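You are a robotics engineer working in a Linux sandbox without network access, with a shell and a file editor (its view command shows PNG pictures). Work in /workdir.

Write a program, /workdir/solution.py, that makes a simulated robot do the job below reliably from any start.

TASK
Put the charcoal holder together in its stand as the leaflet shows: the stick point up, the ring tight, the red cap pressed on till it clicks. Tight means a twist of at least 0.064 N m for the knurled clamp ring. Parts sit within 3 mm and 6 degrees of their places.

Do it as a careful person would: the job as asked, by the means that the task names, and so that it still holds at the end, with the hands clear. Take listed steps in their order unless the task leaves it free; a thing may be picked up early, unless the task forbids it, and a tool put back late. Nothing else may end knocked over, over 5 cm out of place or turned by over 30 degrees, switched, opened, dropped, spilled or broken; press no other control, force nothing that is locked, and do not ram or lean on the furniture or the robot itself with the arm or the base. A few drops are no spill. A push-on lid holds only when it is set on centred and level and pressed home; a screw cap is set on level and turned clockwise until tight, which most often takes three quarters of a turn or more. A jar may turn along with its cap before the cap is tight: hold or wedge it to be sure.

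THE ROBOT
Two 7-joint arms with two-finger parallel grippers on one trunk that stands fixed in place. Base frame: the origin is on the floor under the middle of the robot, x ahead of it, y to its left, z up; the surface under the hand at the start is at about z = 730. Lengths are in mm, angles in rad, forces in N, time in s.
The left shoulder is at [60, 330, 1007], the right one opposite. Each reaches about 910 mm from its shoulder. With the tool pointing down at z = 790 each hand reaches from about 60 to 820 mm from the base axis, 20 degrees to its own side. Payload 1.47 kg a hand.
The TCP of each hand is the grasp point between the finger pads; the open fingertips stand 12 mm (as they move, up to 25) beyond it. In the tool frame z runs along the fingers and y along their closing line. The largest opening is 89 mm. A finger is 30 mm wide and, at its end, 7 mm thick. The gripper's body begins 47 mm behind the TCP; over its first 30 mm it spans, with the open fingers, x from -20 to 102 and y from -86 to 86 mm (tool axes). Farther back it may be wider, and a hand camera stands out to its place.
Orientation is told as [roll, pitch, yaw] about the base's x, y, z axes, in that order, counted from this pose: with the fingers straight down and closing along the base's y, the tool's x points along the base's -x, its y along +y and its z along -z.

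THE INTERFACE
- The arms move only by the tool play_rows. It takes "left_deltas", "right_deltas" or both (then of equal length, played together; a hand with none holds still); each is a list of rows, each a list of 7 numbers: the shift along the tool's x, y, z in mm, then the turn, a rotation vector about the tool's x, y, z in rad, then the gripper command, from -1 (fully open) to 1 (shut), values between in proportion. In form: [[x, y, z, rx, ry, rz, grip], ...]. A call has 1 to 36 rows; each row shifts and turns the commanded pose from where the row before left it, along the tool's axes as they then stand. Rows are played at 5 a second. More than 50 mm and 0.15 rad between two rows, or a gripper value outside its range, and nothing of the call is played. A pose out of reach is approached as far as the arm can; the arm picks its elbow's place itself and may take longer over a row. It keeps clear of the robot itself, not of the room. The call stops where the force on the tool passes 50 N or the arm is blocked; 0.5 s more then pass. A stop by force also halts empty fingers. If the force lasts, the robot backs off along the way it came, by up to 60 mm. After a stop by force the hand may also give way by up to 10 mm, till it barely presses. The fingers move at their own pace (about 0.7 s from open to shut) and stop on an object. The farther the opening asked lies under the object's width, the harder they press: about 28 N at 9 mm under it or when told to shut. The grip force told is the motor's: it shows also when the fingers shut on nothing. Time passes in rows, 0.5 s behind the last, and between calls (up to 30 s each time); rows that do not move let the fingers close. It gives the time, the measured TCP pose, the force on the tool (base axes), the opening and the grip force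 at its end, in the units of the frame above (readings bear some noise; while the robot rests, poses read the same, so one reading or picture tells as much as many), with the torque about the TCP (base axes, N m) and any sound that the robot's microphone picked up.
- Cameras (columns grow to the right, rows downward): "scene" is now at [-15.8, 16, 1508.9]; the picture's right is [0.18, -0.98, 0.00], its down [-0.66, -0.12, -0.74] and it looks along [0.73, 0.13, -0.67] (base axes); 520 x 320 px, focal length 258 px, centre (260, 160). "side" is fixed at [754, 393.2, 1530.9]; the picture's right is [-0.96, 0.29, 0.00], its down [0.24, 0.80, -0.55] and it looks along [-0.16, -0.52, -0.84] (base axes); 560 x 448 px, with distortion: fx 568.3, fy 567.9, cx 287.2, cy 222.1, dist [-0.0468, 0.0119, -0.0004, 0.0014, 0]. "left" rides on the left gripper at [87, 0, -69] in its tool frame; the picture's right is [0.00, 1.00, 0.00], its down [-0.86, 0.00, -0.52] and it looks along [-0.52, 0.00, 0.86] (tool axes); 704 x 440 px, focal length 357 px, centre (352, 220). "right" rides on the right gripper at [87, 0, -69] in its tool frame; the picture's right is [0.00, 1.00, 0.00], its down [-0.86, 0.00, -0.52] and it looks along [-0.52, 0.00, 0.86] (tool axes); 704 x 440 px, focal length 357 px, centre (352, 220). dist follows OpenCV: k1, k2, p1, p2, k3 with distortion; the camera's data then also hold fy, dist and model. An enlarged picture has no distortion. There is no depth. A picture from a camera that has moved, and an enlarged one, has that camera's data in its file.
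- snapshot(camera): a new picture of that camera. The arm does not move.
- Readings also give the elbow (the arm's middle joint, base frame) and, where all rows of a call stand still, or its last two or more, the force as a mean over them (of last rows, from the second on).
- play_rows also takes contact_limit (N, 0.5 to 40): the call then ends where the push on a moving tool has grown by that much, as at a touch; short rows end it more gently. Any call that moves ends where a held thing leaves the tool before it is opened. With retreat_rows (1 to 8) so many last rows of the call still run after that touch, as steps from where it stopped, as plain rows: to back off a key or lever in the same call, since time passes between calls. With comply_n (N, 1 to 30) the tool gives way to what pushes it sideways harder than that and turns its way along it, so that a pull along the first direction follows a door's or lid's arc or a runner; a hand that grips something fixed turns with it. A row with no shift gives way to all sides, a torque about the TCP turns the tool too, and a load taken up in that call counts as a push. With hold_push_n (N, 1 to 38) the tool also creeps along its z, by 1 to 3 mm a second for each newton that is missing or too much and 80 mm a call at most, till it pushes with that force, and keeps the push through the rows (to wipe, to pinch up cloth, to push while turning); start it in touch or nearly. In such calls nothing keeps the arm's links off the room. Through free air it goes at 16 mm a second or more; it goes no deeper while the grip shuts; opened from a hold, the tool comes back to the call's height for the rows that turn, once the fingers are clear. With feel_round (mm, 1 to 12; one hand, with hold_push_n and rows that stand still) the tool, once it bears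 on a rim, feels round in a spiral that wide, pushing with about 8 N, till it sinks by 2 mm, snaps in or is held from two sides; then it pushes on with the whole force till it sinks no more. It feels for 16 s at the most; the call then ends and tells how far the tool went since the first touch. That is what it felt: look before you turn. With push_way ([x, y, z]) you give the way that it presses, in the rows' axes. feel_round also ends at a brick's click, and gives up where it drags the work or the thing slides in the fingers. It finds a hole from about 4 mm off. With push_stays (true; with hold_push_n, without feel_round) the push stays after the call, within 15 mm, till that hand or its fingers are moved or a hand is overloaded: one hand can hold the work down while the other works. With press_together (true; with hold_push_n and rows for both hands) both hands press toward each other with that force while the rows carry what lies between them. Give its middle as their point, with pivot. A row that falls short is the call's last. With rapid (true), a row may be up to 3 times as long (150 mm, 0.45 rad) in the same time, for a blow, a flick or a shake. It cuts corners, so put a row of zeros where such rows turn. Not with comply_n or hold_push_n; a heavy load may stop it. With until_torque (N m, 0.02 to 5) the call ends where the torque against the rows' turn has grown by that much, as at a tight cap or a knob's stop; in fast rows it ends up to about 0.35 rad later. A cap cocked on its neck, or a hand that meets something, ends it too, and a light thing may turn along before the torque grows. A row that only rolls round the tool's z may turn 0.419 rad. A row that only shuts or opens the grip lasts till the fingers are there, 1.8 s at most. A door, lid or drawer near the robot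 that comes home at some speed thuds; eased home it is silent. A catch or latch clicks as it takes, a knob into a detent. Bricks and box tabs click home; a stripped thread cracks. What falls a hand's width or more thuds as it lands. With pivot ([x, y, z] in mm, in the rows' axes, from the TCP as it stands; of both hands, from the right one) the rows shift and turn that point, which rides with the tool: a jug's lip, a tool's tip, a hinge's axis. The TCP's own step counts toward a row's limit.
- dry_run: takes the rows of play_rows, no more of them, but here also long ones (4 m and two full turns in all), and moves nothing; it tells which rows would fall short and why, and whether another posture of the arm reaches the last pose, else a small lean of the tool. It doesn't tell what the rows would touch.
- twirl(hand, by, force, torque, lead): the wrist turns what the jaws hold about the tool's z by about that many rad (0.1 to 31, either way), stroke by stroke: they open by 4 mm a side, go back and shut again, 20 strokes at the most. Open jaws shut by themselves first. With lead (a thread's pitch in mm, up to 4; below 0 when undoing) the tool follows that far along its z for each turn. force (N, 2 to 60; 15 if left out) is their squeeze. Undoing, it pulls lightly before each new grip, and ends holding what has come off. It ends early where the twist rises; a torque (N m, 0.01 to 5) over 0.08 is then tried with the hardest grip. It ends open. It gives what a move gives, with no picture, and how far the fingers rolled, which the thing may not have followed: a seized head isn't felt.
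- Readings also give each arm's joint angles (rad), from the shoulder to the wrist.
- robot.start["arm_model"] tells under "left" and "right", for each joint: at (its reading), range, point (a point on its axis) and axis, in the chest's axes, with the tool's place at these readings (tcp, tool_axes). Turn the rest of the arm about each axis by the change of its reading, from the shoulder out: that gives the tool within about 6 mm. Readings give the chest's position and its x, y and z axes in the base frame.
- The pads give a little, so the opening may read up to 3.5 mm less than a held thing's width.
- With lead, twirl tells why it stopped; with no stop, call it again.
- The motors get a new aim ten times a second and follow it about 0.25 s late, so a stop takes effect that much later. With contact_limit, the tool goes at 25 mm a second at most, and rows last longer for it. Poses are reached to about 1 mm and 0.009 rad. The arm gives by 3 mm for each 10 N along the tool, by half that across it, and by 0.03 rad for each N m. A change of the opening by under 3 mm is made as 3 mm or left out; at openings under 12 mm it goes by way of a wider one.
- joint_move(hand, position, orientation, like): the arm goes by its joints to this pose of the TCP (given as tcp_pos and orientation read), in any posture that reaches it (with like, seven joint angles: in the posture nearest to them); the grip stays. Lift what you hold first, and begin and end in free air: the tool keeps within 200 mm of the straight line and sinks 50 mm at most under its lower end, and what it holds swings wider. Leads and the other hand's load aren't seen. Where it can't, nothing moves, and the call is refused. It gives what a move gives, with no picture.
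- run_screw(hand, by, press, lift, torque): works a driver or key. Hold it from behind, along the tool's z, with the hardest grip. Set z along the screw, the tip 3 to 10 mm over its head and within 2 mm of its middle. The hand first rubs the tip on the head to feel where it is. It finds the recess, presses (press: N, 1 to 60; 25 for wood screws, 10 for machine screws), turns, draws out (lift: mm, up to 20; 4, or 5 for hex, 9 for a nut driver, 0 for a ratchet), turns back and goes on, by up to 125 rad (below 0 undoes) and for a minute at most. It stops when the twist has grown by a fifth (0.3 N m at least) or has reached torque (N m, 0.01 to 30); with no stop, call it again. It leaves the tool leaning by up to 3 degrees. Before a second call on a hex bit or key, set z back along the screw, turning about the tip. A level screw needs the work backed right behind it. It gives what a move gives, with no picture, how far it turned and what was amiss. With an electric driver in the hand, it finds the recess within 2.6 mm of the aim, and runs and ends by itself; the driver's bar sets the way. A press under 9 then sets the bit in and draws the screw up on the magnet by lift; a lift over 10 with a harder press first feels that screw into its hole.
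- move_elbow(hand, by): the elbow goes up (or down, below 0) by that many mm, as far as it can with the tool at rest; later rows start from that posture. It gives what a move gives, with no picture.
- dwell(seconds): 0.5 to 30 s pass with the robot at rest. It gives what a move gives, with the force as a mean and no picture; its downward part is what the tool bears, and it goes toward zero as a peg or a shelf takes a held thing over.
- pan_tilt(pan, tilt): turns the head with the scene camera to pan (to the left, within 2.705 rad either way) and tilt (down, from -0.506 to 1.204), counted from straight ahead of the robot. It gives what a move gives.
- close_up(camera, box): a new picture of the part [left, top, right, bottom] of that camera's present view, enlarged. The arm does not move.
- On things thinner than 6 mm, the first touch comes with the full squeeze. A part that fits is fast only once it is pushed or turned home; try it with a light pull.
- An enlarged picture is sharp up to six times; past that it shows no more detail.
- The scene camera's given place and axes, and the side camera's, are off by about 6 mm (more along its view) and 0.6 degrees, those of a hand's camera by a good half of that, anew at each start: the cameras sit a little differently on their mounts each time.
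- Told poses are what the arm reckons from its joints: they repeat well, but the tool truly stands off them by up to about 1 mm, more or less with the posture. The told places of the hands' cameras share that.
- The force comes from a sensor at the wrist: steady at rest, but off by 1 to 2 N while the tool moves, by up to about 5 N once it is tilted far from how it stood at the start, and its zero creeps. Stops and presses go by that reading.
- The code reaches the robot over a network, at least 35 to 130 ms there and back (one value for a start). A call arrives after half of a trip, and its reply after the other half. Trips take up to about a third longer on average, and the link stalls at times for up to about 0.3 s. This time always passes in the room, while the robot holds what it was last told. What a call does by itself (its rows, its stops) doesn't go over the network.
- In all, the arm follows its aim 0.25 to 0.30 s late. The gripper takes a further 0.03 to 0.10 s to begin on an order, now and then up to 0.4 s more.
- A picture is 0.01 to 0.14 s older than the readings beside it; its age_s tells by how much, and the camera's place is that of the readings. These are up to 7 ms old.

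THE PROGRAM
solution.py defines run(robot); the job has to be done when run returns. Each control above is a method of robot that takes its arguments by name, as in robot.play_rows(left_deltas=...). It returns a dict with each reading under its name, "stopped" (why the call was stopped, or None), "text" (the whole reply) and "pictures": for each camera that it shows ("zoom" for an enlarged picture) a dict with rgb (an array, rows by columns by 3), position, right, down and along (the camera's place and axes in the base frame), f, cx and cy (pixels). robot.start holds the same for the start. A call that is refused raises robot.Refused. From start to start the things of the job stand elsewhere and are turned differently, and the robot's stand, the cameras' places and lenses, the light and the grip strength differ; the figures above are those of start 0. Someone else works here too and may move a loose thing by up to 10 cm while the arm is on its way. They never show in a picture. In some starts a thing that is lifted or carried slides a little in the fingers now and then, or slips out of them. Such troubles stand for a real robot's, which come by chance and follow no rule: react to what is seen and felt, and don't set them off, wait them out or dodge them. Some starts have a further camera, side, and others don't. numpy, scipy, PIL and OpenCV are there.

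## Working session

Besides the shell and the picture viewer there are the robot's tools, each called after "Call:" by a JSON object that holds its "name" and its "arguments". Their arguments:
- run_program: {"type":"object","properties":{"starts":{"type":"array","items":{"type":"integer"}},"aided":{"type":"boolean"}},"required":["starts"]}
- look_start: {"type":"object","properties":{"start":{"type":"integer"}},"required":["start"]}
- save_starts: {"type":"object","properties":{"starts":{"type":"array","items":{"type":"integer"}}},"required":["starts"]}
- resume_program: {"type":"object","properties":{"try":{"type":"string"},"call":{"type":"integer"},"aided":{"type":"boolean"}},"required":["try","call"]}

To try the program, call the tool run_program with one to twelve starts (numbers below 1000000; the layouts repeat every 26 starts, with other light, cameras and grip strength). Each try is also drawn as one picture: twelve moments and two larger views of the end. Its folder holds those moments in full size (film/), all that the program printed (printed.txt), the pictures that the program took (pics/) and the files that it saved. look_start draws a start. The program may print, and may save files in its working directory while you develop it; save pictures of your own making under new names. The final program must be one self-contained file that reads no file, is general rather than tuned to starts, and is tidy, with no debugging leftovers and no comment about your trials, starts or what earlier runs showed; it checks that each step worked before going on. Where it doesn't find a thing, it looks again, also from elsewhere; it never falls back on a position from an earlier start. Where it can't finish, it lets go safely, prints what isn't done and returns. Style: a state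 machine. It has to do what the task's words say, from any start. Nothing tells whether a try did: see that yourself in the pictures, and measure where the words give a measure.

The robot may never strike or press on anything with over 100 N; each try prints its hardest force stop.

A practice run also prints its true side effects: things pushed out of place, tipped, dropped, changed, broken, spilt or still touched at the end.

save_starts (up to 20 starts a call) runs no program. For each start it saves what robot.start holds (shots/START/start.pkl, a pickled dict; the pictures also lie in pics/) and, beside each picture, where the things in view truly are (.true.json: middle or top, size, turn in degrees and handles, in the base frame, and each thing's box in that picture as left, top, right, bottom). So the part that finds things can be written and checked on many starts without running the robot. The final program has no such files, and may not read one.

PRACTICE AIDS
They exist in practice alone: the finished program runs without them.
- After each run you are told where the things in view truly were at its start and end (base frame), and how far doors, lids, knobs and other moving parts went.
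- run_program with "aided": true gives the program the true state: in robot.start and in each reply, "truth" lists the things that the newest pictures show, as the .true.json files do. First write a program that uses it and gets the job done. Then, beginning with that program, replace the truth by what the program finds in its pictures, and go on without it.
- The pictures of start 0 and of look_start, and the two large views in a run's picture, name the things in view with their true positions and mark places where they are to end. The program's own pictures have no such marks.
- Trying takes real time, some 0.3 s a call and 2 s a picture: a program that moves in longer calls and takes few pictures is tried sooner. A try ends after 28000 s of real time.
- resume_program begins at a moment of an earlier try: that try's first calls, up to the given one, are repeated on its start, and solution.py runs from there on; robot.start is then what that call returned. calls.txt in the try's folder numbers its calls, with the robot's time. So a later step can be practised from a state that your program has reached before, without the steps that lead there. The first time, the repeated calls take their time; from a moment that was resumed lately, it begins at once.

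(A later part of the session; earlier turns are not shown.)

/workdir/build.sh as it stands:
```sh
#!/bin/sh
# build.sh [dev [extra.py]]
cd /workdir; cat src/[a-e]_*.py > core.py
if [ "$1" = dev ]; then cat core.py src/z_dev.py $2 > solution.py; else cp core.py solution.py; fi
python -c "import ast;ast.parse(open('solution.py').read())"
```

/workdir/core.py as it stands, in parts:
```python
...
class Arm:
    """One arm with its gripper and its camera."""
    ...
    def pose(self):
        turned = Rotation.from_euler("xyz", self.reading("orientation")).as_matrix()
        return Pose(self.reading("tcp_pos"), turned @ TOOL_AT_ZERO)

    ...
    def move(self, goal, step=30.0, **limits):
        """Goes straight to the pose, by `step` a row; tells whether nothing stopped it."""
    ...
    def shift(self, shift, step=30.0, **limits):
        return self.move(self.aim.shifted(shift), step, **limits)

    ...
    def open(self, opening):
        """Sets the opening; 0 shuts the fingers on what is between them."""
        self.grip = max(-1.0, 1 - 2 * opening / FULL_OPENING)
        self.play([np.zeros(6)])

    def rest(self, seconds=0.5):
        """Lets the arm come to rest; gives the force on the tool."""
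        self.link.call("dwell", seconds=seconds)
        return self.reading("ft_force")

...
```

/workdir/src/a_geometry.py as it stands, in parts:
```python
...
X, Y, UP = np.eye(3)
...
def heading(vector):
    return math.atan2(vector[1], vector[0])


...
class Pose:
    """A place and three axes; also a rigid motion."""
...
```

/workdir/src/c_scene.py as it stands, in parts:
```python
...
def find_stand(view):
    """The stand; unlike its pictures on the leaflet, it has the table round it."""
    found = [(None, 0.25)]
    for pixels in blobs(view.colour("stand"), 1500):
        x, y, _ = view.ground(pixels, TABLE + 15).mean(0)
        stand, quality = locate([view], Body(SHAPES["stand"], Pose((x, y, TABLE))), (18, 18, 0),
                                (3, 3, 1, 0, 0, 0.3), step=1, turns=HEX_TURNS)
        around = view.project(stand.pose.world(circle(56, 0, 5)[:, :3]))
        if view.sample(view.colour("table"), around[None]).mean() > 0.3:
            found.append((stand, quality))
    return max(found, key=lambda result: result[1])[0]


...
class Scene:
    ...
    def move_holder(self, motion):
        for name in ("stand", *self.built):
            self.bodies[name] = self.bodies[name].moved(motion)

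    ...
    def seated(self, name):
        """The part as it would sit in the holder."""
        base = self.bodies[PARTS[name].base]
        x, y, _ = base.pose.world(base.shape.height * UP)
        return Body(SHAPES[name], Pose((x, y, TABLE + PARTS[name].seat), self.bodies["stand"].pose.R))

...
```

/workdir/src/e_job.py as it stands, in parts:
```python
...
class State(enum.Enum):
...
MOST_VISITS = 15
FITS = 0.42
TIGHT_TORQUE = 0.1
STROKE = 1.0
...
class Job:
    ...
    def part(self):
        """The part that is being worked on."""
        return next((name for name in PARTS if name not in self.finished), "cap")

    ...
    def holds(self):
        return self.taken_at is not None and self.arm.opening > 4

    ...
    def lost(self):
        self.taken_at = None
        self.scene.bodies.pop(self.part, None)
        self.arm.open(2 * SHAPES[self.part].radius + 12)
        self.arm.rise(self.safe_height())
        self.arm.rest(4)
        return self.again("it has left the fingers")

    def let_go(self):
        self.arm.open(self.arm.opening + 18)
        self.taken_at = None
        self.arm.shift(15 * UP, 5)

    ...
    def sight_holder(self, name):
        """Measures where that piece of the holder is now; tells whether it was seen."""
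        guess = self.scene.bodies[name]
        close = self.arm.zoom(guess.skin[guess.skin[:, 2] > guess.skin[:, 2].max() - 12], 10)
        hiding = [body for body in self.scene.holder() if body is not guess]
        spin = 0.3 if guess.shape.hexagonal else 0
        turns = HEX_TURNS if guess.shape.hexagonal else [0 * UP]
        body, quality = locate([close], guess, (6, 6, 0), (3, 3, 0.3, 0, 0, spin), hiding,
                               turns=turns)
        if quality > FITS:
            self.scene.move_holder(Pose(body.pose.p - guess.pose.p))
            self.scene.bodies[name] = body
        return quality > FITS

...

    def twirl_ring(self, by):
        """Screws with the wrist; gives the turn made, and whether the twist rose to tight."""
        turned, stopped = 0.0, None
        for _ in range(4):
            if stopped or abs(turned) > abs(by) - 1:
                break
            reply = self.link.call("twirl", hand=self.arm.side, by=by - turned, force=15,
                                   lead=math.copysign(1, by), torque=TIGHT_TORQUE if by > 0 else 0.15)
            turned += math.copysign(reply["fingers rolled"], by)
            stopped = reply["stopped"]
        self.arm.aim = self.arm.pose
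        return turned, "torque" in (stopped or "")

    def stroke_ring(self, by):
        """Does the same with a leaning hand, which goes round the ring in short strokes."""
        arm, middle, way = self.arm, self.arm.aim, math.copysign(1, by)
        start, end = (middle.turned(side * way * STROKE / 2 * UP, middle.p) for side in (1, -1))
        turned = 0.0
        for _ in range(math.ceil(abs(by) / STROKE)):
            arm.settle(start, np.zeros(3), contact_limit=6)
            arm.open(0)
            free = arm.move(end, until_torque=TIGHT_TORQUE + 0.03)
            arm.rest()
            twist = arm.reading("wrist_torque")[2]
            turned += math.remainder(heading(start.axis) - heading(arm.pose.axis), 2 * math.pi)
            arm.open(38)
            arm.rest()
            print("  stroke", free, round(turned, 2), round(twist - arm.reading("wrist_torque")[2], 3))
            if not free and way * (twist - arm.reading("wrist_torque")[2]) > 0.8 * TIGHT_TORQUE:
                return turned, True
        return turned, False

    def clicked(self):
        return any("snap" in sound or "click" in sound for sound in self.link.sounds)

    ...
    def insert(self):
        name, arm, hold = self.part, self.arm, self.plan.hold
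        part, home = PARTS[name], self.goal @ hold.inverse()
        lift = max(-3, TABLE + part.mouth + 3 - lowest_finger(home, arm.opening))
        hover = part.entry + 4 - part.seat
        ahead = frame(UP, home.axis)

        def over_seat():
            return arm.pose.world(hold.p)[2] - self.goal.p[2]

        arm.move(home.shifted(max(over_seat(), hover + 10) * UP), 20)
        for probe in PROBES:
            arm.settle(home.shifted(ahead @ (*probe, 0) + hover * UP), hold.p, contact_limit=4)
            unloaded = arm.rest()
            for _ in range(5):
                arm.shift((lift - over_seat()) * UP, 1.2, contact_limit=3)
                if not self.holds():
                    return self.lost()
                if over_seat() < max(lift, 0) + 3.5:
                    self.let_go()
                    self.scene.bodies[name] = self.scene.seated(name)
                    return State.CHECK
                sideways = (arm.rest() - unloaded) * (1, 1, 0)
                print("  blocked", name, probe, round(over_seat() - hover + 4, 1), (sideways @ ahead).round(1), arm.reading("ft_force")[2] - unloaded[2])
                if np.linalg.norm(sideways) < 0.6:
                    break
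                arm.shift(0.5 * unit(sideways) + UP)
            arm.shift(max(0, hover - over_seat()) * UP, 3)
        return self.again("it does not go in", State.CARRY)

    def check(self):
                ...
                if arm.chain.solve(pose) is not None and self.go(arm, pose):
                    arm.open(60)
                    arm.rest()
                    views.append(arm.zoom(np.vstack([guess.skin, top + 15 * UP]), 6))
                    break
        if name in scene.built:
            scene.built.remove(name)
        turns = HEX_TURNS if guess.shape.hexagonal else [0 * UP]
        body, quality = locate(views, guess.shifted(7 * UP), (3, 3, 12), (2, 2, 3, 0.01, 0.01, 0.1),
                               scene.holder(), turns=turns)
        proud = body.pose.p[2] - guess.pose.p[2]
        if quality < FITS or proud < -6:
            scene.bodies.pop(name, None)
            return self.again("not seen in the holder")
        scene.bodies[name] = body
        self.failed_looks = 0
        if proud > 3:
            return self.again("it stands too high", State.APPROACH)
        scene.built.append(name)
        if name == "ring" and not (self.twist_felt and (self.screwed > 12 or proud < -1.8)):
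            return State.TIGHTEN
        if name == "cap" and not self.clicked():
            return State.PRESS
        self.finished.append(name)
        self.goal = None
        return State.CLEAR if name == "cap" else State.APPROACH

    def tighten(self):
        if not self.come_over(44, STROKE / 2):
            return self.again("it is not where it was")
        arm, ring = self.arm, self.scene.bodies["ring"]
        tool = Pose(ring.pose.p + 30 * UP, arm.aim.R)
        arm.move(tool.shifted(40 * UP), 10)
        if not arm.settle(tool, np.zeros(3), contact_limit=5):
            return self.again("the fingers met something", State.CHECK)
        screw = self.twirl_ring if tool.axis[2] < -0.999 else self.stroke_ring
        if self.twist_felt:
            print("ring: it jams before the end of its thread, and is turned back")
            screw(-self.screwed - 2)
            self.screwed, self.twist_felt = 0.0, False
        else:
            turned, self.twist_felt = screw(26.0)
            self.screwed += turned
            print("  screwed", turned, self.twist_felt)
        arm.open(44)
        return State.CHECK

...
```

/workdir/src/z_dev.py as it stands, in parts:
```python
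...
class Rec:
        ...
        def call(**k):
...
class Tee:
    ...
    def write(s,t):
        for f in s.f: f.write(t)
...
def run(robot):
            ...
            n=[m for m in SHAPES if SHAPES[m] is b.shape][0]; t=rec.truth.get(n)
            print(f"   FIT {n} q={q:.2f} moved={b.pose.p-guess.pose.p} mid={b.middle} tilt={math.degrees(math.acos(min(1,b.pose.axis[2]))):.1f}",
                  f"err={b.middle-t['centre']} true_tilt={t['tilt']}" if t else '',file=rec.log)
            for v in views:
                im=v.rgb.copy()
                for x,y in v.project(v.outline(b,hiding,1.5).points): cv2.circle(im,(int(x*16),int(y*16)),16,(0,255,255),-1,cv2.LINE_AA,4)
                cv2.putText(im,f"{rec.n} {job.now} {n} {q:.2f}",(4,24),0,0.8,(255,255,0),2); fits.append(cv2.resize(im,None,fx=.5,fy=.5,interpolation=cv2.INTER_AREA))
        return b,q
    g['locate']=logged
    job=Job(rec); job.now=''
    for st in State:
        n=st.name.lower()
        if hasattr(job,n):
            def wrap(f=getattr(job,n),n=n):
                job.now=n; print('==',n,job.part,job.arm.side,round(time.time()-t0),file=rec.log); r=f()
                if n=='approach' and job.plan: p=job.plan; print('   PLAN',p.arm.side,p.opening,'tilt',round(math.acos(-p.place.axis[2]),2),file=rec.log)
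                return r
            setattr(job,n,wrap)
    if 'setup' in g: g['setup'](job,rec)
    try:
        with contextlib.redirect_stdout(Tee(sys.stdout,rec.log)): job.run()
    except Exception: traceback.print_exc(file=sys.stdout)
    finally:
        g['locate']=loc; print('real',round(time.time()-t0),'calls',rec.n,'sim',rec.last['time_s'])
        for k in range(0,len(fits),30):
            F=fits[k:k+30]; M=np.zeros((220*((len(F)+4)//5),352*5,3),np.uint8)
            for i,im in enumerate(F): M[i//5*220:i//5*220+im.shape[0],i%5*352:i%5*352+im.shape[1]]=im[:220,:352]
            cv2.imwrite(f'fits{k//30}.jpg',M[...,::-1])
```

```bash
cd /workdir && grep -n "== tighten" runs/020_start2/log.txt | head -3; sed -n '/== tighten/,$p' runs/020_start2/log.txt | sed 's/ q\[[^]]*\]//' | cut -c1-330 | sed -n '12,42p'; echo; grep "FIT ring" runs/020_start2/log.txt | cut -c1-120 | tail -22; echo;  sed -n '/== aim barrel/,/== check barrel/p' runs/020_start3/log.txt | sed 's/ q\[[^]]*\]//' | cut -c1-200 | grep -v "dwell\|snapshot" | head -70
```

```text
287:== tighten ring left 283
571:== tighten ring left 659
842:== tighten ring left 934
202 play_rows left_deltas=1 -> [650.4, 111.4, 853.7] F[0.5, 0.1, -0.3] T[-0.02, 0.03, -0.03] w26.8/28.0 t260.5
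203 play_rows left_deltas=9 until_torque=0.13 -> [650.7, 111.5, 853.7] F[0.0, 0.3, -0.2] T[0.05, 0.1, 0.0] w26.8/28.0 t263.3
204 dwell seconds=0.5
205 play_rows left_deltas=1 -> [650.9, 111.6, 854.0] F[0.5, -0.2, -0.1] T[0.05, 0.06, -0.01] w37.6/0.1 t265.3
206 dwell seconds=0.5
  stroke True 1.0 0.01
207 play_rows left_deltas=9 contact_limit=6 -> [651.0, 111.5, 854.3] F[0.5, -0.7, -0.5] T[0.09, 0.03, 0.01] w37.6/0.1 t268.8
208 play_rows left_deltas=1 -> [650.8, 111.6, 853.4] F[-1.2, 0.0, -0.4] T[0.02, 0.14, -0.01] w26.8/28.2 t270.2
209 play_rows left_deltas=9 until_torque=0.13 -> [650.5, 111.7, 853.9] F[-0.4, 1.0, -0.3] T[0.11, 0.08, 0.0] w26.8/28.0 t272.6
210 dwell seconds=0.5
211 play_rows left_deltas=1 -> [650.7, 111.3, 854.2] F[0.2, -0.1, -0.4] T[0.01, 0.01, -0.01] w37.6/0.0 t274.6
212 dwell seconds=0.5
  stroke True 1.99 0.01
213 play_rows left_deltas=9 contact_limit=6 -> [651.2, 112.5, 854.1] F[0.2, 0.3, 0.0] T[-0.04, 0.01, -0.04] w37.6/0.0 t278.0
214 play_rows left_deltas=1 -> [650.8, 110.7, 853.9] F[0.2, -0.2, -0.2] T[0.03, 0.01, -0.01] w37.6/0.1 t278.8
215 play_rows left_deltas=1 -> [650.7, 110.5, 852.8] F[0.2, -0.1, -0.2] T[0.01, 0.01, -0.01] w37.6/0.0 t279.6
216 play_rows left_deltas=1 -> [651.0, 112.0, 853.9] F[0.1, -0.2, -0.4] T[0.02, -0.02, -0.02] w37.6/0.0 t280.3
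217 play_rows left_deltas=1 -> [651.0, 111.8, 853.8] F[0.2, 0.0, -0.3] T[0.01, 0.0, -0.02] w37.6/0.0 t281.1
218 play_rows left_deltas=1 -> [651.0, 111.8, 853.9] F[0.1, -0.1, -0.2] T[0.01, 0.0, -0.02] w26.8/27.8 t282.1
219 play_rows left_deltas=9 until_torque=0.13 -> [651.2, 111.6, 853.6] F[-0.3, -0.1, 0.0] T[0.01, 0.04, 0.0] w26.8/28.0 t284.5
220 dwell seconds=0.5
221 play_rows left_deltas=1 -> [651.2, 111.7, 853.6] F[0.2, -0.1, 0.0] T[0.02, 0.03, -0.01] w37.6/0.0 t286.5
222 dwell seconds=0.5
  stroke True 2.99 0.01
223 play_rows left_deltas=9 contact_limit=6 -> [651.1, 111.2, 854.0] F[-0.9, -0.8, -0.1] T[0.07, -0.14, 0.02] w37.6/0.0 t290.2
224 play_rows left_deltas=1 -> [651.0, 111.7, 853.5] F[0.2, -0.1, -0.3] T[-0.05, -0.04, -0.03] w26.8/27.8 t291.2
225 play_rows left_deltas=9 until_torque=0.13 -> [651.1, 111.9, 853.4] F[-0.3, -0.7, -0.3] T[-0.05, 0.0, 0.01] w26.8/28.2 t293.6
226 dwell seconds=0.5
227 play_rows left_deltas=1 -> [651.2, 111.8, 853.7] F[0.2, -0.2, -0.2] T[0.02, 0.01, 0.0] w37.6/0.0 t295.6
228 dwell seconds=0.5
  stroke True 4.0 0.0

   FIT ring q=0.53 moved=[0. 0. 0.] mid=[657.3 114.5 837.2] tilt=0.1 err=[ 0.3  1.5 -0.8] true_tilt=0
   FIT ring q=0.43 moved=[ 3.6  3.2 -8. ] mid=[657.3 115.2 839.5] tilt=0.0 err=[-0.7  2.2  1.5] true_tilt=0
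   FIT ring q=0.51 moved=[ 1.6 -0.9 -0.1] mid=[658.9 114.4 839.4] tilt=0.0 err=[0.9 1.4 1.4] true_tilt=0
   FIT ring q=0.60 moved=[  3.3   3.3 -10.1] mid=[658.6 114.5 837.4] tilt=0.1 err=[ 0.6  1.5 -0.6] true_tilt=0
   FIT ring q=0.54 moved=[ 0.1 -0.4 -0. ] mid=[658.7 114.1 837.4] tilt=0.1 err=[ 0.7  1.1 -0.6] true_tilt=0
   FIT ring q=0.21 moved=[3.1 3.3 0.4] mid=[658.5 114.1 847.9] tilt=0.1 err=[-2.5  1.1  9.9] true_tilt=0
   FIT ring q=0.00 moved=[0. 0. 0.] mid=[ 543.4 -178.1  746.5] tilt=0.0 err=[-117.6 -291.1  -91.5] true_tilt=0
   FIT ring q=0.00 moved=[0. 0. 0.] mid=[ 450.3 -174.7  743.2] tilt=79.8 err=[-210.7 -287.7  -94.8] true_tilt=0
   FIT ring q=0.89 moved=[ 1.   0.1 -0.4] mid=[ 535.5 -187.8  743.3] tilt=96.9 err=[-125.5 -300.8  -94.7] true_tilt=0
   FIT ring q=0.31 moved=[3.7 0.7 0.2] mid=[ 543.7 -177.8  743.5] tilt=93.6 err=[-117.3 -290.8  -94.5] true_tilt=0
   FIT ring q=0.01 moved=[-1.8  7.5 -0.1] mid=[ 533.7 -180.4  743.3] tilt=96.6 err=[-127.3 -293.4  -94.7] true_tilt=0
   FIT ring q=0.31 moved=[-0.9  0.5  0. ] mid=[ 706.8 -143.1  761.4] tilt=94.7 err=[  45.8 -256.1  -76.6] true_tilt=0
   FIT ring q=0.31 moved=[-0.9  0.5 -0. ] mid=[ 706.8 -143.1  761.4] tilt=94.7 err=[  45.8 -256.1  -76.6] true_tilt=0
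   FIT ring q=0.31 moved=[-0.8  0.7  0.2] mid=[ 714.4 -142.8  762.4] tilt=84.4 err=[  53.4 -255.8  -75.6] true_tilt=0
   FIT ring q=0.29 moved=[-0.2  4.2 -0.7] mid=[ 714.9 -144.2  761.4] tilt=82.8 err=[  53.9 -257.2  -76.6] true_tilt=0
   FIT ring q=0.25 moved=[0.3 4.5 0.5] mid=[714.7 -65.3 761.7] tilt=87.2 err=[  53.7 -178.3  -76.3] true_tilt=0
   FIT ring q=0.58 moved=[ -0.9  -0.2 -10.1] mid=[661.  114.9 837.4] tilt=0.2 err=[ 0.   1.9 -0.6] true_tilt=0
   FIT ring q=0.57 moved=[ 0.  -0.2 -0. ] mid=[661.1 114.7 837.4] tilt=0.2 err=[ 0.1  1.7 -0.6] true_tilt=0
   FIT ring q=0.60 moved=[  0.2   1.1 -10.2] mid=[662.3 116.1 837.3] tilt=0.1 err=[ 0.3  1.1 -0.7] true_tilt=0
   FIT ring q=0.56 moved=[-0.2 -0.3 -0. ] mid=[662.1 115.8 837.2] tilt=0.1 err=[ 0.1  0.8 -0.8] true_tilt=0
   FIT ring q=0.57 moved=[  1.7   1.3 -10.1] mid=[663.5 115.9 837.4] tilt=0.1 err=[ 0.5  1.9 -0.6] true_tilt=0
   FIT ring q=0.56 moved=[-0.1 -0.3 -0. ] mid=[663.4 115.5 837.4] tilt=0.1 err=[ 0.4  1.5 -0.6] true_tilt=0

== aim barrel right 41
30 close_up camera=right box=[230, 256, 497, 423]
   FIT barrel q=0.74 moved=[-0.3 -0.5 -0.2] mid=[650.9  89.6 832.2] tilt=0.5 err=[-0.1 -0.4 -0.8] true_tilt=1
   FIT barrel q=0.59 moved=[-0.5 -1.3 -6. ] mid=[649.5  88.2 826.3] tilt=2.0 err=[-1.5 -1.8 -6.7] true_tilt=1
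   FIT barrel q=0.59 moved=[ 0.2  0.2 -0.3] mid=[649.5  88.3 826. ] tilt=2.3 err=[-1.5 -1.7 -7. ] true_tilt=1
31 close_up camera=right box=[246, 128, 480, 274]
   FIT stand q=0.41 moved=[1.5 0.1 0.3] mid=[695.7 114.2 749.5] tilt=0.0 err=[0.7 0.2 1.5] true_tilt=0
barrel: the holder is not where it was
== survey barrel right 44
32 play_rows right_deltas=3 -> [651.4, 86.9, 948.5] F[-0.3, 0.3, -1.3] T[0.0, -0.08, -0.03] w19.9/24.5 t45.8
33 joint_move hand=right -> [579.9, -0.6, 1010.3] F[0.1, -0.2, -0.4] T[0.03, 0.01, 0.02] w19.9/24.4 t47.5
== carry barrel right 51
36 joint_move hand=right -> [652.5, 90.3, 917.6] F[-0.2, 0.0, -0.4] T[0.02, -0.04, 0.0] w19.9/23.6 t50.8
37 play_rows right_deltas=6 contact_limit=5 -> [652.3, 89.2, 863.3] F[-0.5, -0.2, -0.7] T[0.06, -0.09, 0.01] w19.9/24.1 t53.5
== aim barrel right 59
39 close_up camera=right box=[231, 257, 500, 425]
   FIT barrel q=0.76 moved=[ 0.1  0.2 -0.1] mid=[652.  89. 833.] tilt=0.4 err=[-0.  0.  0.] true_tilt=0
   FIT barrel q=0.64 moved=[ 0.3  0.3 -0.8] mid=[651.8  89.  832.2] tilt=0.7 err=[-0.2 -0.  -0.8] true_tilt=0
   FIT barrel q=0.77 moved=[-0.1 -0.   0.8] mid=[652.  89. 833.] tilt=0.5 err=[-0.  0.  0.] true_tilt=0
40 close_up camera=right box=[242, 127, 475, 272]
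   FIT stand q=0.42 moved=[0.4 0.4 0.3] mid=[695.8 114.5 749.8] tilt=0.0 err=[0.8 0.5 1.8] true_tilt=0
barrel: the holder is not where it was
== survey barrel right 62
41 play_rows right_deltas=3 -> [651.8, 88.9, 948.5] F[0.0, 0.0, -0.8] T[0.03, -0.05, 0.0] w19.9/24.1 t56.8
42 joint_move hand=right -> [659.9, 139.7, 1010.1] F[0.0, -0.3, -0.4] T[0.05, -0.01, 0.03] w19.9/24.0 t58.4
== carry barrel right 69
45 joint_move hand=right -> [652.5, 90.6, 917.4] F[-0.4, -0.1, -0.9] T[0.05, -0.09, 0.0] w19.9/24.0 t61.8
46 play_rows right_deltas=6 contact_limit=5 -> [652.9, 91.1, 863.6] F[-0.1, -0.1, -0.7] T[0.04, -0.04, 0.01] w19.9/24.0 t64.5
== aim barrel right 76
48 close_up camera=right box=[231, 256, 500, 425]
   FIT barrel q=0.78 moved=[ 0.   0.  -0.1] mid=[652.5  90.8 833.2] tilt=0.2 err=[ 0.5 -0.2 -0.8] true_tilt=0
   FIT barrel q=0.79 moved=[ 0.   0.  -0.1] mid=[652.5  90.8 833.1] tilt=0.2 err=[ 0.5 -0.2 -0.9] true_tilt=0
   FIT barrel q=0.78 moved=[-0.  0.  0.] mid=[652.5  90.8 833.1] tilt=0.2 err=[ 0.5 -0.2 -0.9] true_tilt=0
49 close_up camera=right box=[241, 126, 476, 272]
   FIT stand q=0.61 moved=[-0.6 -0.2  0.3] mid=[695.5 114.4 751.1] tilt=0.0 err=[0.5 0.4 3.1] true_tilt=0
== insert barrel right 79
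50 play_rows right_deltas=3 -> [696.3, 114.5, 864.8] F[-0.1, -0.1, -0.4] T[0.04, -0.03, 0.0] w19.9/23.9 t67.8
51 play_rows right_deltas=2 contact_limit=4 -> [695.9, 114.8, 847.3] F[-0.2, 0.0, -0.4] T[0.02, -0.03, 0.0] w19.9/24.0 t69.1
53 play_rows right_deltas=30 contact_limit=3 -> [696.3, 115.0, 841.3] F[0.0, -0.1, -0.6] T[0.04, -0.02, 0.0] w19.9/24.1 t72.6 STOP stopped in row 10 (right hand): the force on the tool changed by as m
  blocked barrel (0, 0) -2.4 [ 0.1 -0.3  0. ] -0.4
55 play_rows right_deltas=3 -> [695.9, 114.5, 847.0] F[-0.1, 0.1, -0.8] T[0.02, -0.05, -0.01] w19.9/24.1 t74.8
56 play_rows right_deltas=1 contact_limit=4 -> [697.3, 115.0, 847.7] F[-0.1, -0.1, -0.7] T[0.03, -0.05, 0.0] w19.9/24.0 t75.6
57 play_rows right_deltas=1 -> [697.0, 115.0, 847.2] F[-0.1, -0.1, -0.6] T[0.03, -0.04, 0.01] w19.9/23.9 t76.4
58 play_rows right_deltas=1 -> [697.1, 115.9, 847.4] F[-0.1, -0.2, -0.7] T[0.06, -0.04, 0.02] w19.9/23.4 t77.2
59 play_rows right_deltas=1 -> [697.1, 114.8, 846.6] F[-0.2, -0.2, -0.8] T[0.05, -0.06, 0.01] w19.9/24.1 t78.0
60 play_rows right_deltas=1 -> [697.2, 116.0, 848.1] F[-0.1, -0.1, -0.8] T[0.04, -0.05, 0.01] w19.9/23.9 t78.8
62 play_rows right_deltas=30 contact_limit=3 -> [696.9, 115.8, 842.4] F[-0.2, -0.4, -0.4] T[0.02, -0.02, 0.01] w19.9/23.7 t81.7 STOP stopped in row 7 (right hand): the force on the tool changed by as 
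  blocked barrel (1.3, 0) -0.6 [-0.2 -0.1  0. ] 0.30000000000000004
64 play_rows right_deltas=2 -> [697.0, 115.4, 847.4] F[-0.2, 0.0, -0.7] T[0.02, -0.08, -0.01] w19.9/23.3 t83.7
65 play_rows right_deltas=1 contact_limit=4 -> [694.5, 114.2, 849.0] F[-0.4, 0.1, -0.7] T[0.02, -0.08, -0.02] w19.9/23.9 t84.5
66 play_rows right_deltas=1 -> [694.4, 114.2, 847.3] F[-0.1, -0.1, -0.6] T[0.03, -0.03, 0.0] w19.9/23.3 t85.3
67 play_rows right_deltas=1 -> [694.4, 114.2, 847.3] F[-0.1, 0.0, -0.6] T[0.02, -0.04, -0.01] w19.9/23.9 t86.1
68 play_rows right_deltas=1 -> [695.2, 114.0, 846.9] F[-0.3, -0.1, -0.8] T[0.04, -0.07, 0.0] w19.9/23.9 t86.8
69 play_rows right_deltas=1 -> [695.2, 114.1, 847.1] F[-0.1, 0.0, -0.7] T[0.03, -0.04, 0.0] w19.9/24.5 t87.6
71 play_rows right_deltas=29 contact_limit=3 -> [695.4, 114.2, 814.9] F[-0.2, -0.2, 1.0] T[0.02, -0.02, 0.0] w19.9/23.7 t95.1
72 play_rows right_deltas=1 -> [695.0, 113.9, 813.1] F[-0.3, -0.1, -0.6] T[0.04, -0.07, 0.0] w38.4/0.0 t96.1
73 play_rows right_deltas=3 -> [694.9, 113.7, 828.3] F[-0.2, -0.1, -0.4] T[0.04, -0.05, 0.01] w38.4/0.2 t97.3
== check barrel right 116
```

View /workdir/runs/020_start3/fits0.jpg

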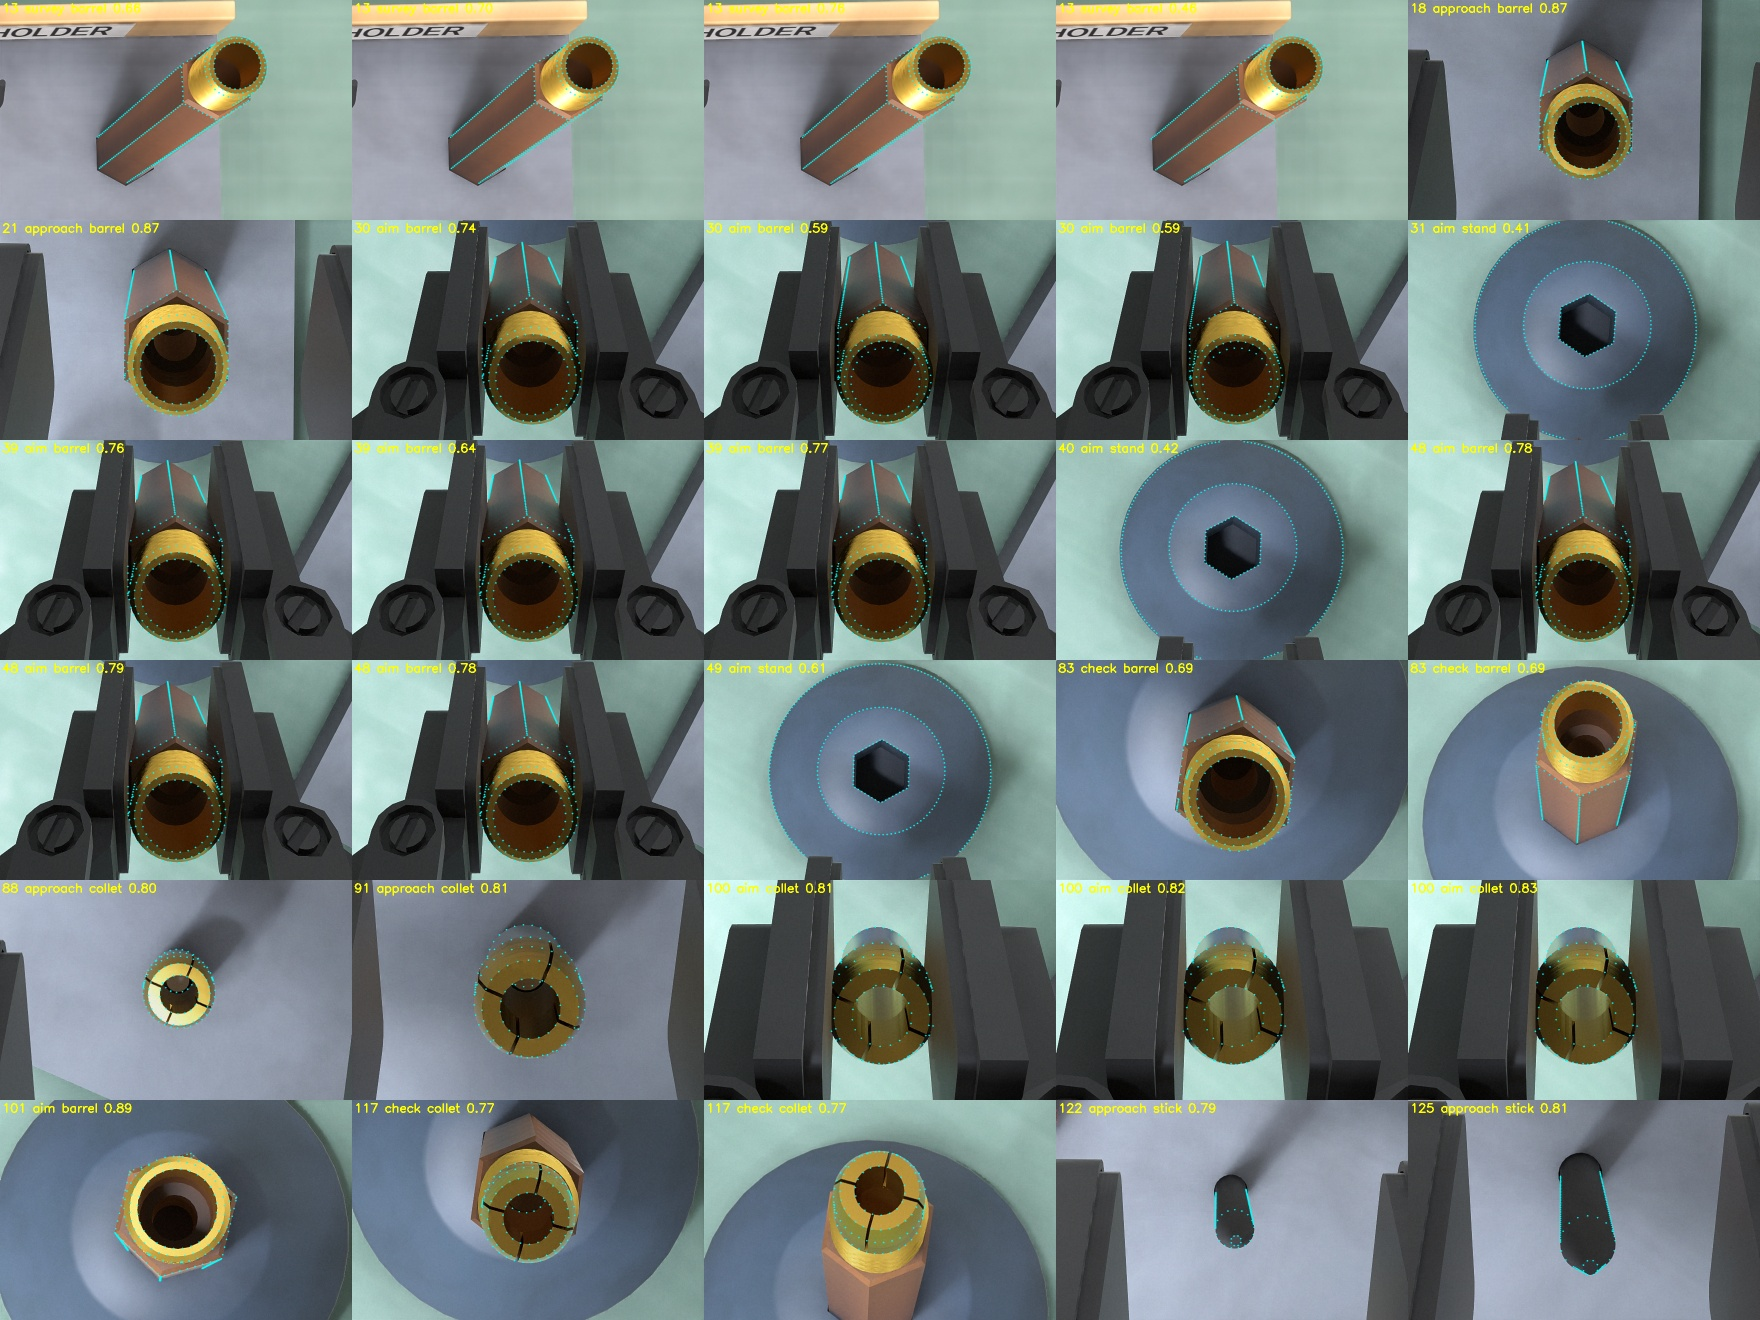

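```bash
cd /workdir && ls runs/020_start3/pics | head -8; grep -m2 "until_torque.*STOP" runs/020_start2/log.txt | sed 's/.*STOP//'; grep -m1 "contact_limit.*STOP" runs/020_start3/log.txt | sed 's/.*STOP//'; python - <<'E'
s=open('src/e_job.py').read()
a=s.index('        turned = 0.0\n        for _ in range(math.ceil(abs(by) / STROKE))'); b=s.index('    def clicked(self)')
s=s[:a]+'''        turned, stops = 0.0, 0
        while turned < abs(by) and stops < 2:
            arm.move(start)
            arm.open(0)
            stops = 0 if arm.move(end, until_torque=1.3 * torque) else stops + 1
            turned += abs(math.remainder(heading(start.axis) - heading(arm.pose.axis), math.tau))
            arm.open(38)
        return turned, stops == 2

'''+s[b:]
s=s.replace("def stroke_ring(self, by):","def stroke_ring(self, by, torque):").replace("def twirl_ring(self, by):","def twirl_ring(self, by, torque):")
s=s.replace('''            if stopped or abs(turned) > abs(by) - 1:
                break
            reply = self.link.call("twirl", hand=self.arm.side, by=by - turned, force=15,
                                   lead=math.copysign(1, by), torque=TIGHT_TORQUE if by > 0 else 0.15)
            turned += math.copysign(reply["fingers rolled"], by)
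''','''            if stopped or turned > abs(by) - 1:
                break
            reply = self.link.call("twirl", hand=self.arm.side, by=by - math.copysign(turned, by),
                                   force=15, lead=math.copysign(1, by), torque=torque)
            turned += abs(reply["fingers rolled"])
''')
s=s.replace("screw(-self.screwed - 2)","screw(-self.screwed - 2, 1.3 * TIGHT_TORQUE)").replace("screw(26.0)","screw(26.0, TIGHT_TORQUE)")
a=s.index('            unloaded = arm.rest()\n            for _ in range(5):'); b=s.index('            arm.shift(max(0, hover - over_seat()) * UP, 3)')
s=s[:a]+'''            for limit in (3, 5, 8):
                arm.shift((lift - over_seat()) * UP, 1.2, contact_limit=limit)
                if not self.holds():
                    return self.lost()
                if over_seat() < max(lift, 0) + 3.5:
                    self.let_go()
                    self.scene.bodies[name] = self.scene.seated(name)
                    return State.CHECK
                print("  blocked", name, probe, limit, round(over_seat() - hover + 4, 1))
                if over_seat() > part.entry - part.seat - 1:
                    break
'''+s[b:]
s=s.replace('''        scene.built.append(name)
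        if name == "ring" and not''','''        scene.move_holder(Pose((body.pose.p - guess.pose.p) * (1, 1, 0)))
        scene.built.append(name)
        if name == "ring" and not''')
s=s.replace("(3, 3, 12), (2, 2, 3, 0.01, 0.01, 0.1)","(4, 4, 12), (2, 2, 3, 0.01, 0.01, 0.1)")
s=s.replace("(3, 3, 0.3, 0, 0, spin), hiding","(3, 3, 0, 0, 0, spin), hiding")
s=s.replace("FITS = 0.42","FITS = 0.38")
open('src/e_job.py','w').write(s)
s=open('src/c_scene.py').read()
s=s.replace("(3, 3, 1, 0, 0, 0.3), step=1","(3, 3, 0, 0, 0, 0.3), step=1")
open('src/c_scene.py','w').write(s)
s=open('src/z_dev.py').read()
s=s.replace("    g['locate']=logged\n","""    g['locate']=logged
    metas=[]; av=Arm.view
    def view(arm,picture):
        v=av(arm,picture)
        if picture is not robot.start['pictures'][arm.side]:
            metas.append(dict(n=rec.n,state=job.now,part=job.part,side=arm.side,f=v.f,centre=v.centre,cam=(v.camera.p,v.camera.R),tool=(arm.pose.p,arm.pose.R),opening=arm.opening,truth={k:dict(t) for k,t in rec.truth.items()},
                 built=list(job.scene.built),free_to=job.scene.free_to,hold=job.plan and (job.plan.hold.p,job.plan.hold.R),bodies={k:(b.pose.p,b.pose.R) for k,b in job.scene.bodies.items()},png=cv2.imencode('.png',picture['rgb'])[1]))
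        return v
    Arm.view=view
""")
s=s.replace("        g['locate']=loc;","        pickle.dump(metas,open('views.pkl','wb')); Arm.view=av; g['locate']=loc;")
open('src/z_dev.py','w').write(s)
E
./build.sh dev; df -h . | tail -1
```

```text
000_left.json
000_left.png
000_right.json
000_right.png
000_scene.json
000_scene.png
000_side.json
000_side.png
 stopped in row 3 (left hand): the torque grew by the amount asked; the commanded pose is now the measured one HEARD None
 stopped in row 3 (left hand): the torque grew by the amount asked; the commanded pose is now the measured one HEARD None
 stopped in row 10 (right hand): the force on the tool changed by as much as was asked; the commanded pose now lies on the row's line, as far along as the tool got HEARD None
/dev/vda        252G  2.4G   79G   3% /
```

Call:
{"name": "run_program", "arguments": {"starts": [4,5,6,7,8,9,10,11], "aided": true}}

```text
start 4: the program ran to its end; ended at 132 s after 82 calls; force stops 0; side effects: none; picture: runs/021_start4/film.png
truly, at the start (base frame, mm): iron holder stand middle [649.0, 202.0, 748.0], turned -72.0 degrees; walnut holder barrel middle [680.0, -40.0, 782.0], turned -90.0 degrees; brass collet middle [615.0, 55.0, 763.0], turned -90.0 degrees; thick charcoal stick middle [680.0, 25.0, 777.0], turned -90.0 degrees; knurled clamp ring middle [615.0, -15.0, 764.0], turned -90.0 degrees; red point cap middle [680.0, 85.0, 767.0], turned -90.0 degrees; holder parts board middle [655.0, 20.0, 746.0], turned -90.0 degrees
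truly, at the end (base frame, mm): iron holder stand middle [649.0, 202.0, 748.0], turned -72.0 degrees; walnut holder barrel middle [680.0, -39.0, 782.0], turned -90.0 degrees; brass collet middle [615.0, 55.0, 763.0], turned -90.0 degrees; thick charcoal stick middle [680.0, 25.0, 777.0], turned -90.0 degrees; knurled clamp ring middle [615.0, -15.0, 764.0], turned -90.0 degrees; red point cap middle [680.0, 85.0, 767.0], turned -90.0 degrees
barrel: the holder is not where it was
barrel: the holder is not where it was
barrel: the holder is not where it was
barrel: the holder is not where it was
barrel: the holder is not where it was
barrel: the holder is not where it was
Not done: barrel into the stand; collet into the barrel; stick into the collet; ring on and tight; cap on and clicked (the barrel, the stand or the board is nowhere to be seen).
real 199 calls 82 sim 131.7

start 5: the program ran to its end; ended at 113 s after 76 calls; force stops 0; side effects: none; picture: runs/021_start5/film.png
truly, at the start (base frame, mm): iron holder stand middle [633.0, 162.0, 748.0], turned -81.0 degrees; walnut holder barrel middle [680.0, -90.0, 782.0], turned -90.0 degrees; brass collet middle [615.0, 5.0, 763.0], turned -90.0 degrees; thick charcoal stick middle [680.0, -25.0, 777.0], turned -90.0 degrees; knurled clamp ring middle [615.0, -65.0, 764.0], turned -90.0 degrees; red point cap middle [680.0, 35.0, 767.0], turned -90.0 degrees; holder parts board middle [655.0, -30.0, 746.0], turned -90.0 degrees
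truly, at the end (base frame, mm): iron holder stand middle [633.0, 162.0, 748.0], turned -81.0 degrees; walnut holder barrel middle [680.0, -89.0, 782.0], turned -90.0 degrees; brass collet middle [615.0, 5.0, 763.0], turned -90.0 degrees; thick charcoal stick middle [680.0, -25.0, 777.0], turned -90.0 degrees; knurled clamp ring middle [615.0, -65.0, 764.0], turned -90.0 degrees; red point cap middle [680.0, 35.0, 767.0], turned -90.0 degrees; leaflet middle [889.0, 195.0, 863.0], turned -91.0 degrees
barrel: the holder is not where it was
barrel: the holder is not where it was
barrel: the holder is not where it was
barrel: the holder is not where it was
barrel: the holder is not where it was
Not done: barrel into the stand; collet into the barrel; stick into the collet; ring on and tight; cap on and clicked (the barrel, the stand or the board is nowhere to be seen).
real 161 calls 76 sim 113.4

start 6: the program ran to its end; ended at 130 s after 82 calls; force stops 0; side effects: none; picture: runs/021_start6/film.png
truly, at the start (base frame, mm): iron holder stand middle [585.0, 58.0, 748.0], turned -81.0 degrees; walnut holder barrel middle [630.0, -190.0, 782.0], turned -90.0 degrees; brass collet middle [565.0, -95.0, 763.0], turned -90.0 degrees; thick charcoal stick middle [630.0, -125.0, 777.0], turned -90.0 degrees; knurled clamp ring middle [565.0, -165.0, 764.0], turned -90.0 degrees; red point cap middle [630.0, -65.0, 767.0], turned -90.0 degrees; holder parts board middle [605.0, -130.0, 746.0], turned -90.0 degrees
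truly, at the end (base frame, mm): iron holder stand middle [585.0, 58.0, 748.0], turned -81.0 degrees; walnut holder barrel middle [630.0, -190.0, 782.0], turned -90.0 degrees; brass collet middle [565.0, -95.0, 763.0], turned -90.0 degrees; thick charcoal stick middle [630.0, -125.0, 777.0], turned -90.0 degrees; knurled clamp ring middle [565.0, -165.0, 764.0], turned -90.0 degrees; red point cap middle [630.0, -65.0, 767.0], turned -90.0 degrees; holder parts board middle [605.0, -130.0, 746.0], turned -90.0 degrees
barrel: the holder is not where it was
barrel: the holder is not where it was
barrel: the holder is not where it was
barrel: the holder is not where it was
barrel: the holder is not where it was
barrel: the holder is not where it was
Not done: barrel into the stand; collet into the barrel; stick into the collet; ring on and tight; cap on and clicked (the barrel, the stand or the board is nowhere to be seen).
real 195 calls 82 sim 129.8

start 7: the program ran to its end; ended at 116 s after 77 calls; force stops 0; side effects: none; picture: runs/021_start7/film.png
truly, at the start (base frame, mm): iron holder stand middle [678.0, 48.0, 748.0], turned -90.0 degrees; walnut holder barrel middle [730.0, -190.0, 782.0], turned -90.0 degrees; brass collet middle [665.0, -95.0, 763.0], turned -90.0 degrees; thick charcoal stick middle [730.0, -125.0, 777.0], turned -90.0 degrees; knurled clamp ring middle [665.0, -165.0, 764.0], turned -90.0 degrees; red point cap middle [730.0, -65.0, 767.0], turned -90.0 degrees; holder parts board middle [705.0, -130.0, 746.0], turned -90.0 degrees
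truly, at the end (base frame, mm): iron holder stand middle [678.0, 48.0, 748.0], turned -90.0 degrees; walnut holder barrel middle [730.0, -189.0, 782.0], turned -90.0 degrees; brass collet middle [665.0, -95.0, 763.0], turned -90.0 degrees; thick charcoal stick middle [730.0, -125.0, 777.0], turned -90.0 degrees; knurled clamp ring middle [665.0, -165.0, 764.0], turned -90.0 degrees; red point cap middle [730.0, -65.0, 767.0], turned -90.0 degrees; holder parts board middle [705.0, -130.0, 746.0], turned -90.0 degrees
barrel: the holder is not where it was
barrel: the holder is not where it was
barrel: the holder is not where it was
barrel: the holder is not where it was
barrel: the holder is not where it was
Not done: barrel into the stand; collet into the barrel; stick into the collet; ring on and tight; cap on and clicked (the barrel, the stand or the board is nowhere to be seen).
real 167 calls 77 sim 116.2

start 8: the program ran to its end; ended at 117 s after 83 calls; force stops 0; side effects: none; picture: runs/021_start8/film.png
truly, at the start (base frame, mm): iron holder stand middle [690.0, 21.0, 748.0], turned -88.0 degrees; walnut holder barrel middle [730.0, -240.0, 782.0], turned -90.0 degrees; brass collet middle [665.0, -145.0, 763.0], turned -90.0 degrees; thick charcoal stick middle [730.0, -175.0, 777.0], turned -90.0 degrees; knurled clamp ring middle [665.0, -215.0, 764.0], turned -90.0 degrees; red point cap middle [730.0, -115.0, 767.0], turned -90.0 degrees; holder parts board middle [705.0, -180.0, 746.0], turned -90.0 degrees
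truly, at the end (base frame, mm): iron holder stand middle [690.0, 21.0, 748.0], turned -88.0 degrees; walnut holder barrel middle [730.0, -239.0, 782.0], turned -90.0 degrees; brass collet middle [665.0, -145.0, 763.0], turned -90.0 degrees; thick charcoal stick middle [730.0, -175.0, 777.0], turned -90.0 degrees; knurled clamp ring middle [665.0, -215.0, 764.0], turned -90.0 degrees; red point cap middle [730.0, -115.0, 767.0], turned -90.0 degrees; holder parts board middle [705.0, -180.0, 746.0], turned -90.0 degrees
barrel: the holder is not where it was
barrel: the holder is not where it was
barrel: the holder is not where it was
barrel: the holder is not where it was
barrel: the holder is not where it was
barrel: the holder is not where it was
Not done: barrel into the stand; collet into the barrel; stick into the collet; ring on and tight; cap on and clicked (the barrel, the stand or the board is nowhere to be seen).
real 162 calls 83 sim 116.7

start 9: the program ran to its end; ended at 126 s after 82 calls; force stops 0; side effects: none; picture: runs/021_start9/film.png
truly, at the start (base frame, mm): iron holder stand middle [705.0, 223.0, 748.0], turned -111.0 degrees; walnut holder barrel middle [730.0, -40.0, 782.0], turned -90.0 degrees; brass collet middle [665.0, 55.0, 763.0], turned -90.0 degrees; thick charcoal stick middle [730.0, 25.0, 777.0], turned -90.0 degrees; knurled clamp ring middle [665.0, -15.0, 764.0], turned -90.0 degrees; red point cap middle [730.0, 85.0, 767.0], turned -90.0 degrees; holder parts board middle [705.0, 20.0, 746.0], turned -90.0 degrees
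truly, at the end (base frame, mm): iron holder stand middle [705.0, 223.0, 748.0], turned -111.0 degrees; walnut holder barrel middle [730.0, -40.0, 782.0], turned -89.0 degrees; brass collet middle [665.0, 55.0, 763.0], turned -90.0 degrees; thick charcoal stick middle [730.0, 25.0, 777.0], turned -90.0 degrees; knurled clamp ring middle [665.0, -15.0, 764.0], turned -90.0 degrees; red point cap middle [730.0, 85.0, 767.0], turned -90.0 degrees
barrel: the holder is not where it was
barrel: the holder is not where it was
barrel: the holder is not where it was
barrel: the holder is not where it was
barrel: the holder is not where it was
barrel: the holder is not where it was
Not done: barrel into the stand; collet into the barrel; stick into the collet; ring on and tight; cap on and clicked (the barrel, the stand or the board is nowhere to be seen).
real 170 calls 82 sim 125.8

start 10: the program ran to its end; ended at 123 s after 82 calls; force stops 0; side effects: none; picture: runs/021_start10/film.png
truly, at the start (base frame, mm): iron holder stand middle [700.0, 180.0, 748.0], turned -94.0 degrees; walnut holder barrel middle [730.0, -90.0, 782.0], turned -90.0 degrees; brass collet middle [665.0, 5.0, 763.0], turned -90.0 degrees; thick charcoal stick middle [730.0, -25.0, 777.0], turned -90.0 degrees; knurled clamp ring middle [665.0, -65.0, 764.0], turned -90.0 degrees; red point cap middle [730.0, 35.0, 767.0], turned -90.0 degrees
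truly, at the end (base frame, mm): iron holder stand middle [700.0, 180.0, 748.0], turned -94.0 degrees; walnut holder barrel middle [730.0, -90.0, 782.0], turned -90.0 degrees; brass collet middle [665.0, 5.0, 763.0], turned -90.0 degrees; thick charcoal stick middle [730.0, -25.0, 777.0], turned -90.0 degrees; knurled clamp ring middle [665.0, -65.0, 764.0], turned -90.0 degrees; red point cap middle [730.0, 35.0, 767.0], turned -90.0 degrees
barrel: the holder is not where it was
barrel: the holder is not where it was
barrel: the holder is not where it was
barrel: the holder is not where it was
barrel: the holder is not where it was
barrel: the holder is not where it was
Not done: barrel into the stand; collet into the barrel; stick into the collet; ring on and tight; cap on and clicked (the barrel, the stand or the board is nowhere to be seen).
real 190 calls 82 sim 123.2

start 11: the program ran to its end; ended at 119 s after 77 calls; force stops 0; side effects: none; picture: runs/021_start11/film.png
truly, at the start (base frame, mm): iron holder stand middle [695.0, 77.0, 748.0], turned -102.0 degrees; walnut holder barrel middle [730.0, -190.0, 782.0], turned -90.0 degrees; brass collet middle [665.0, -95.0, 763.0], turned -90.0 degrees; thick charcoal stick middle [730.0, -125.0, 777.0], turned -90.0 degrees; knurled clamp ring middle [665.0, -165.0, 764.0], turned -90.0 degrees; red point cap middle [730.0, -65.0, 767.0], turned -90.0 degrees; holder parts board middle [705.0, -130.0, 746.0], turned -90.0 degrees
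truly, at the end (base frame, mm): iron holder stand middle [695.0, 77.0, 748.0], turned -102.0 degrees; walnut holder barrel middle [730.0, -190.0, 782.0], turned -90.0 degrees; brass collet middle [665.0, -95.0, 763.0], turned -90.0 degrees; thick charcoal stick middle [730.0, -125.0, 777.0], turned -90.0 degrees; knurled clamp ring middle [665.0, -165.0, 764.0], turned -90.0 degrees; red point cap middle [730.0, -65.0, 767.0], turned -90.0 degrees; holder parts board middle [705.0, -130.0, 746.0], turned -90.0 degrees
barrel: the holder is not where it was
barrel: the holder is not where it was
barrel: the holder is not where it was
barrel: the holder is not where it was
barrel: the holder is not where it was
Not done: barrel into the stand; collet into the barrel; stick into the collet; ring on and tight; cap on and clicked (the barrel, the stand or the board is nowhere to be seen).
real 162 calls 77 sim 118.8
```

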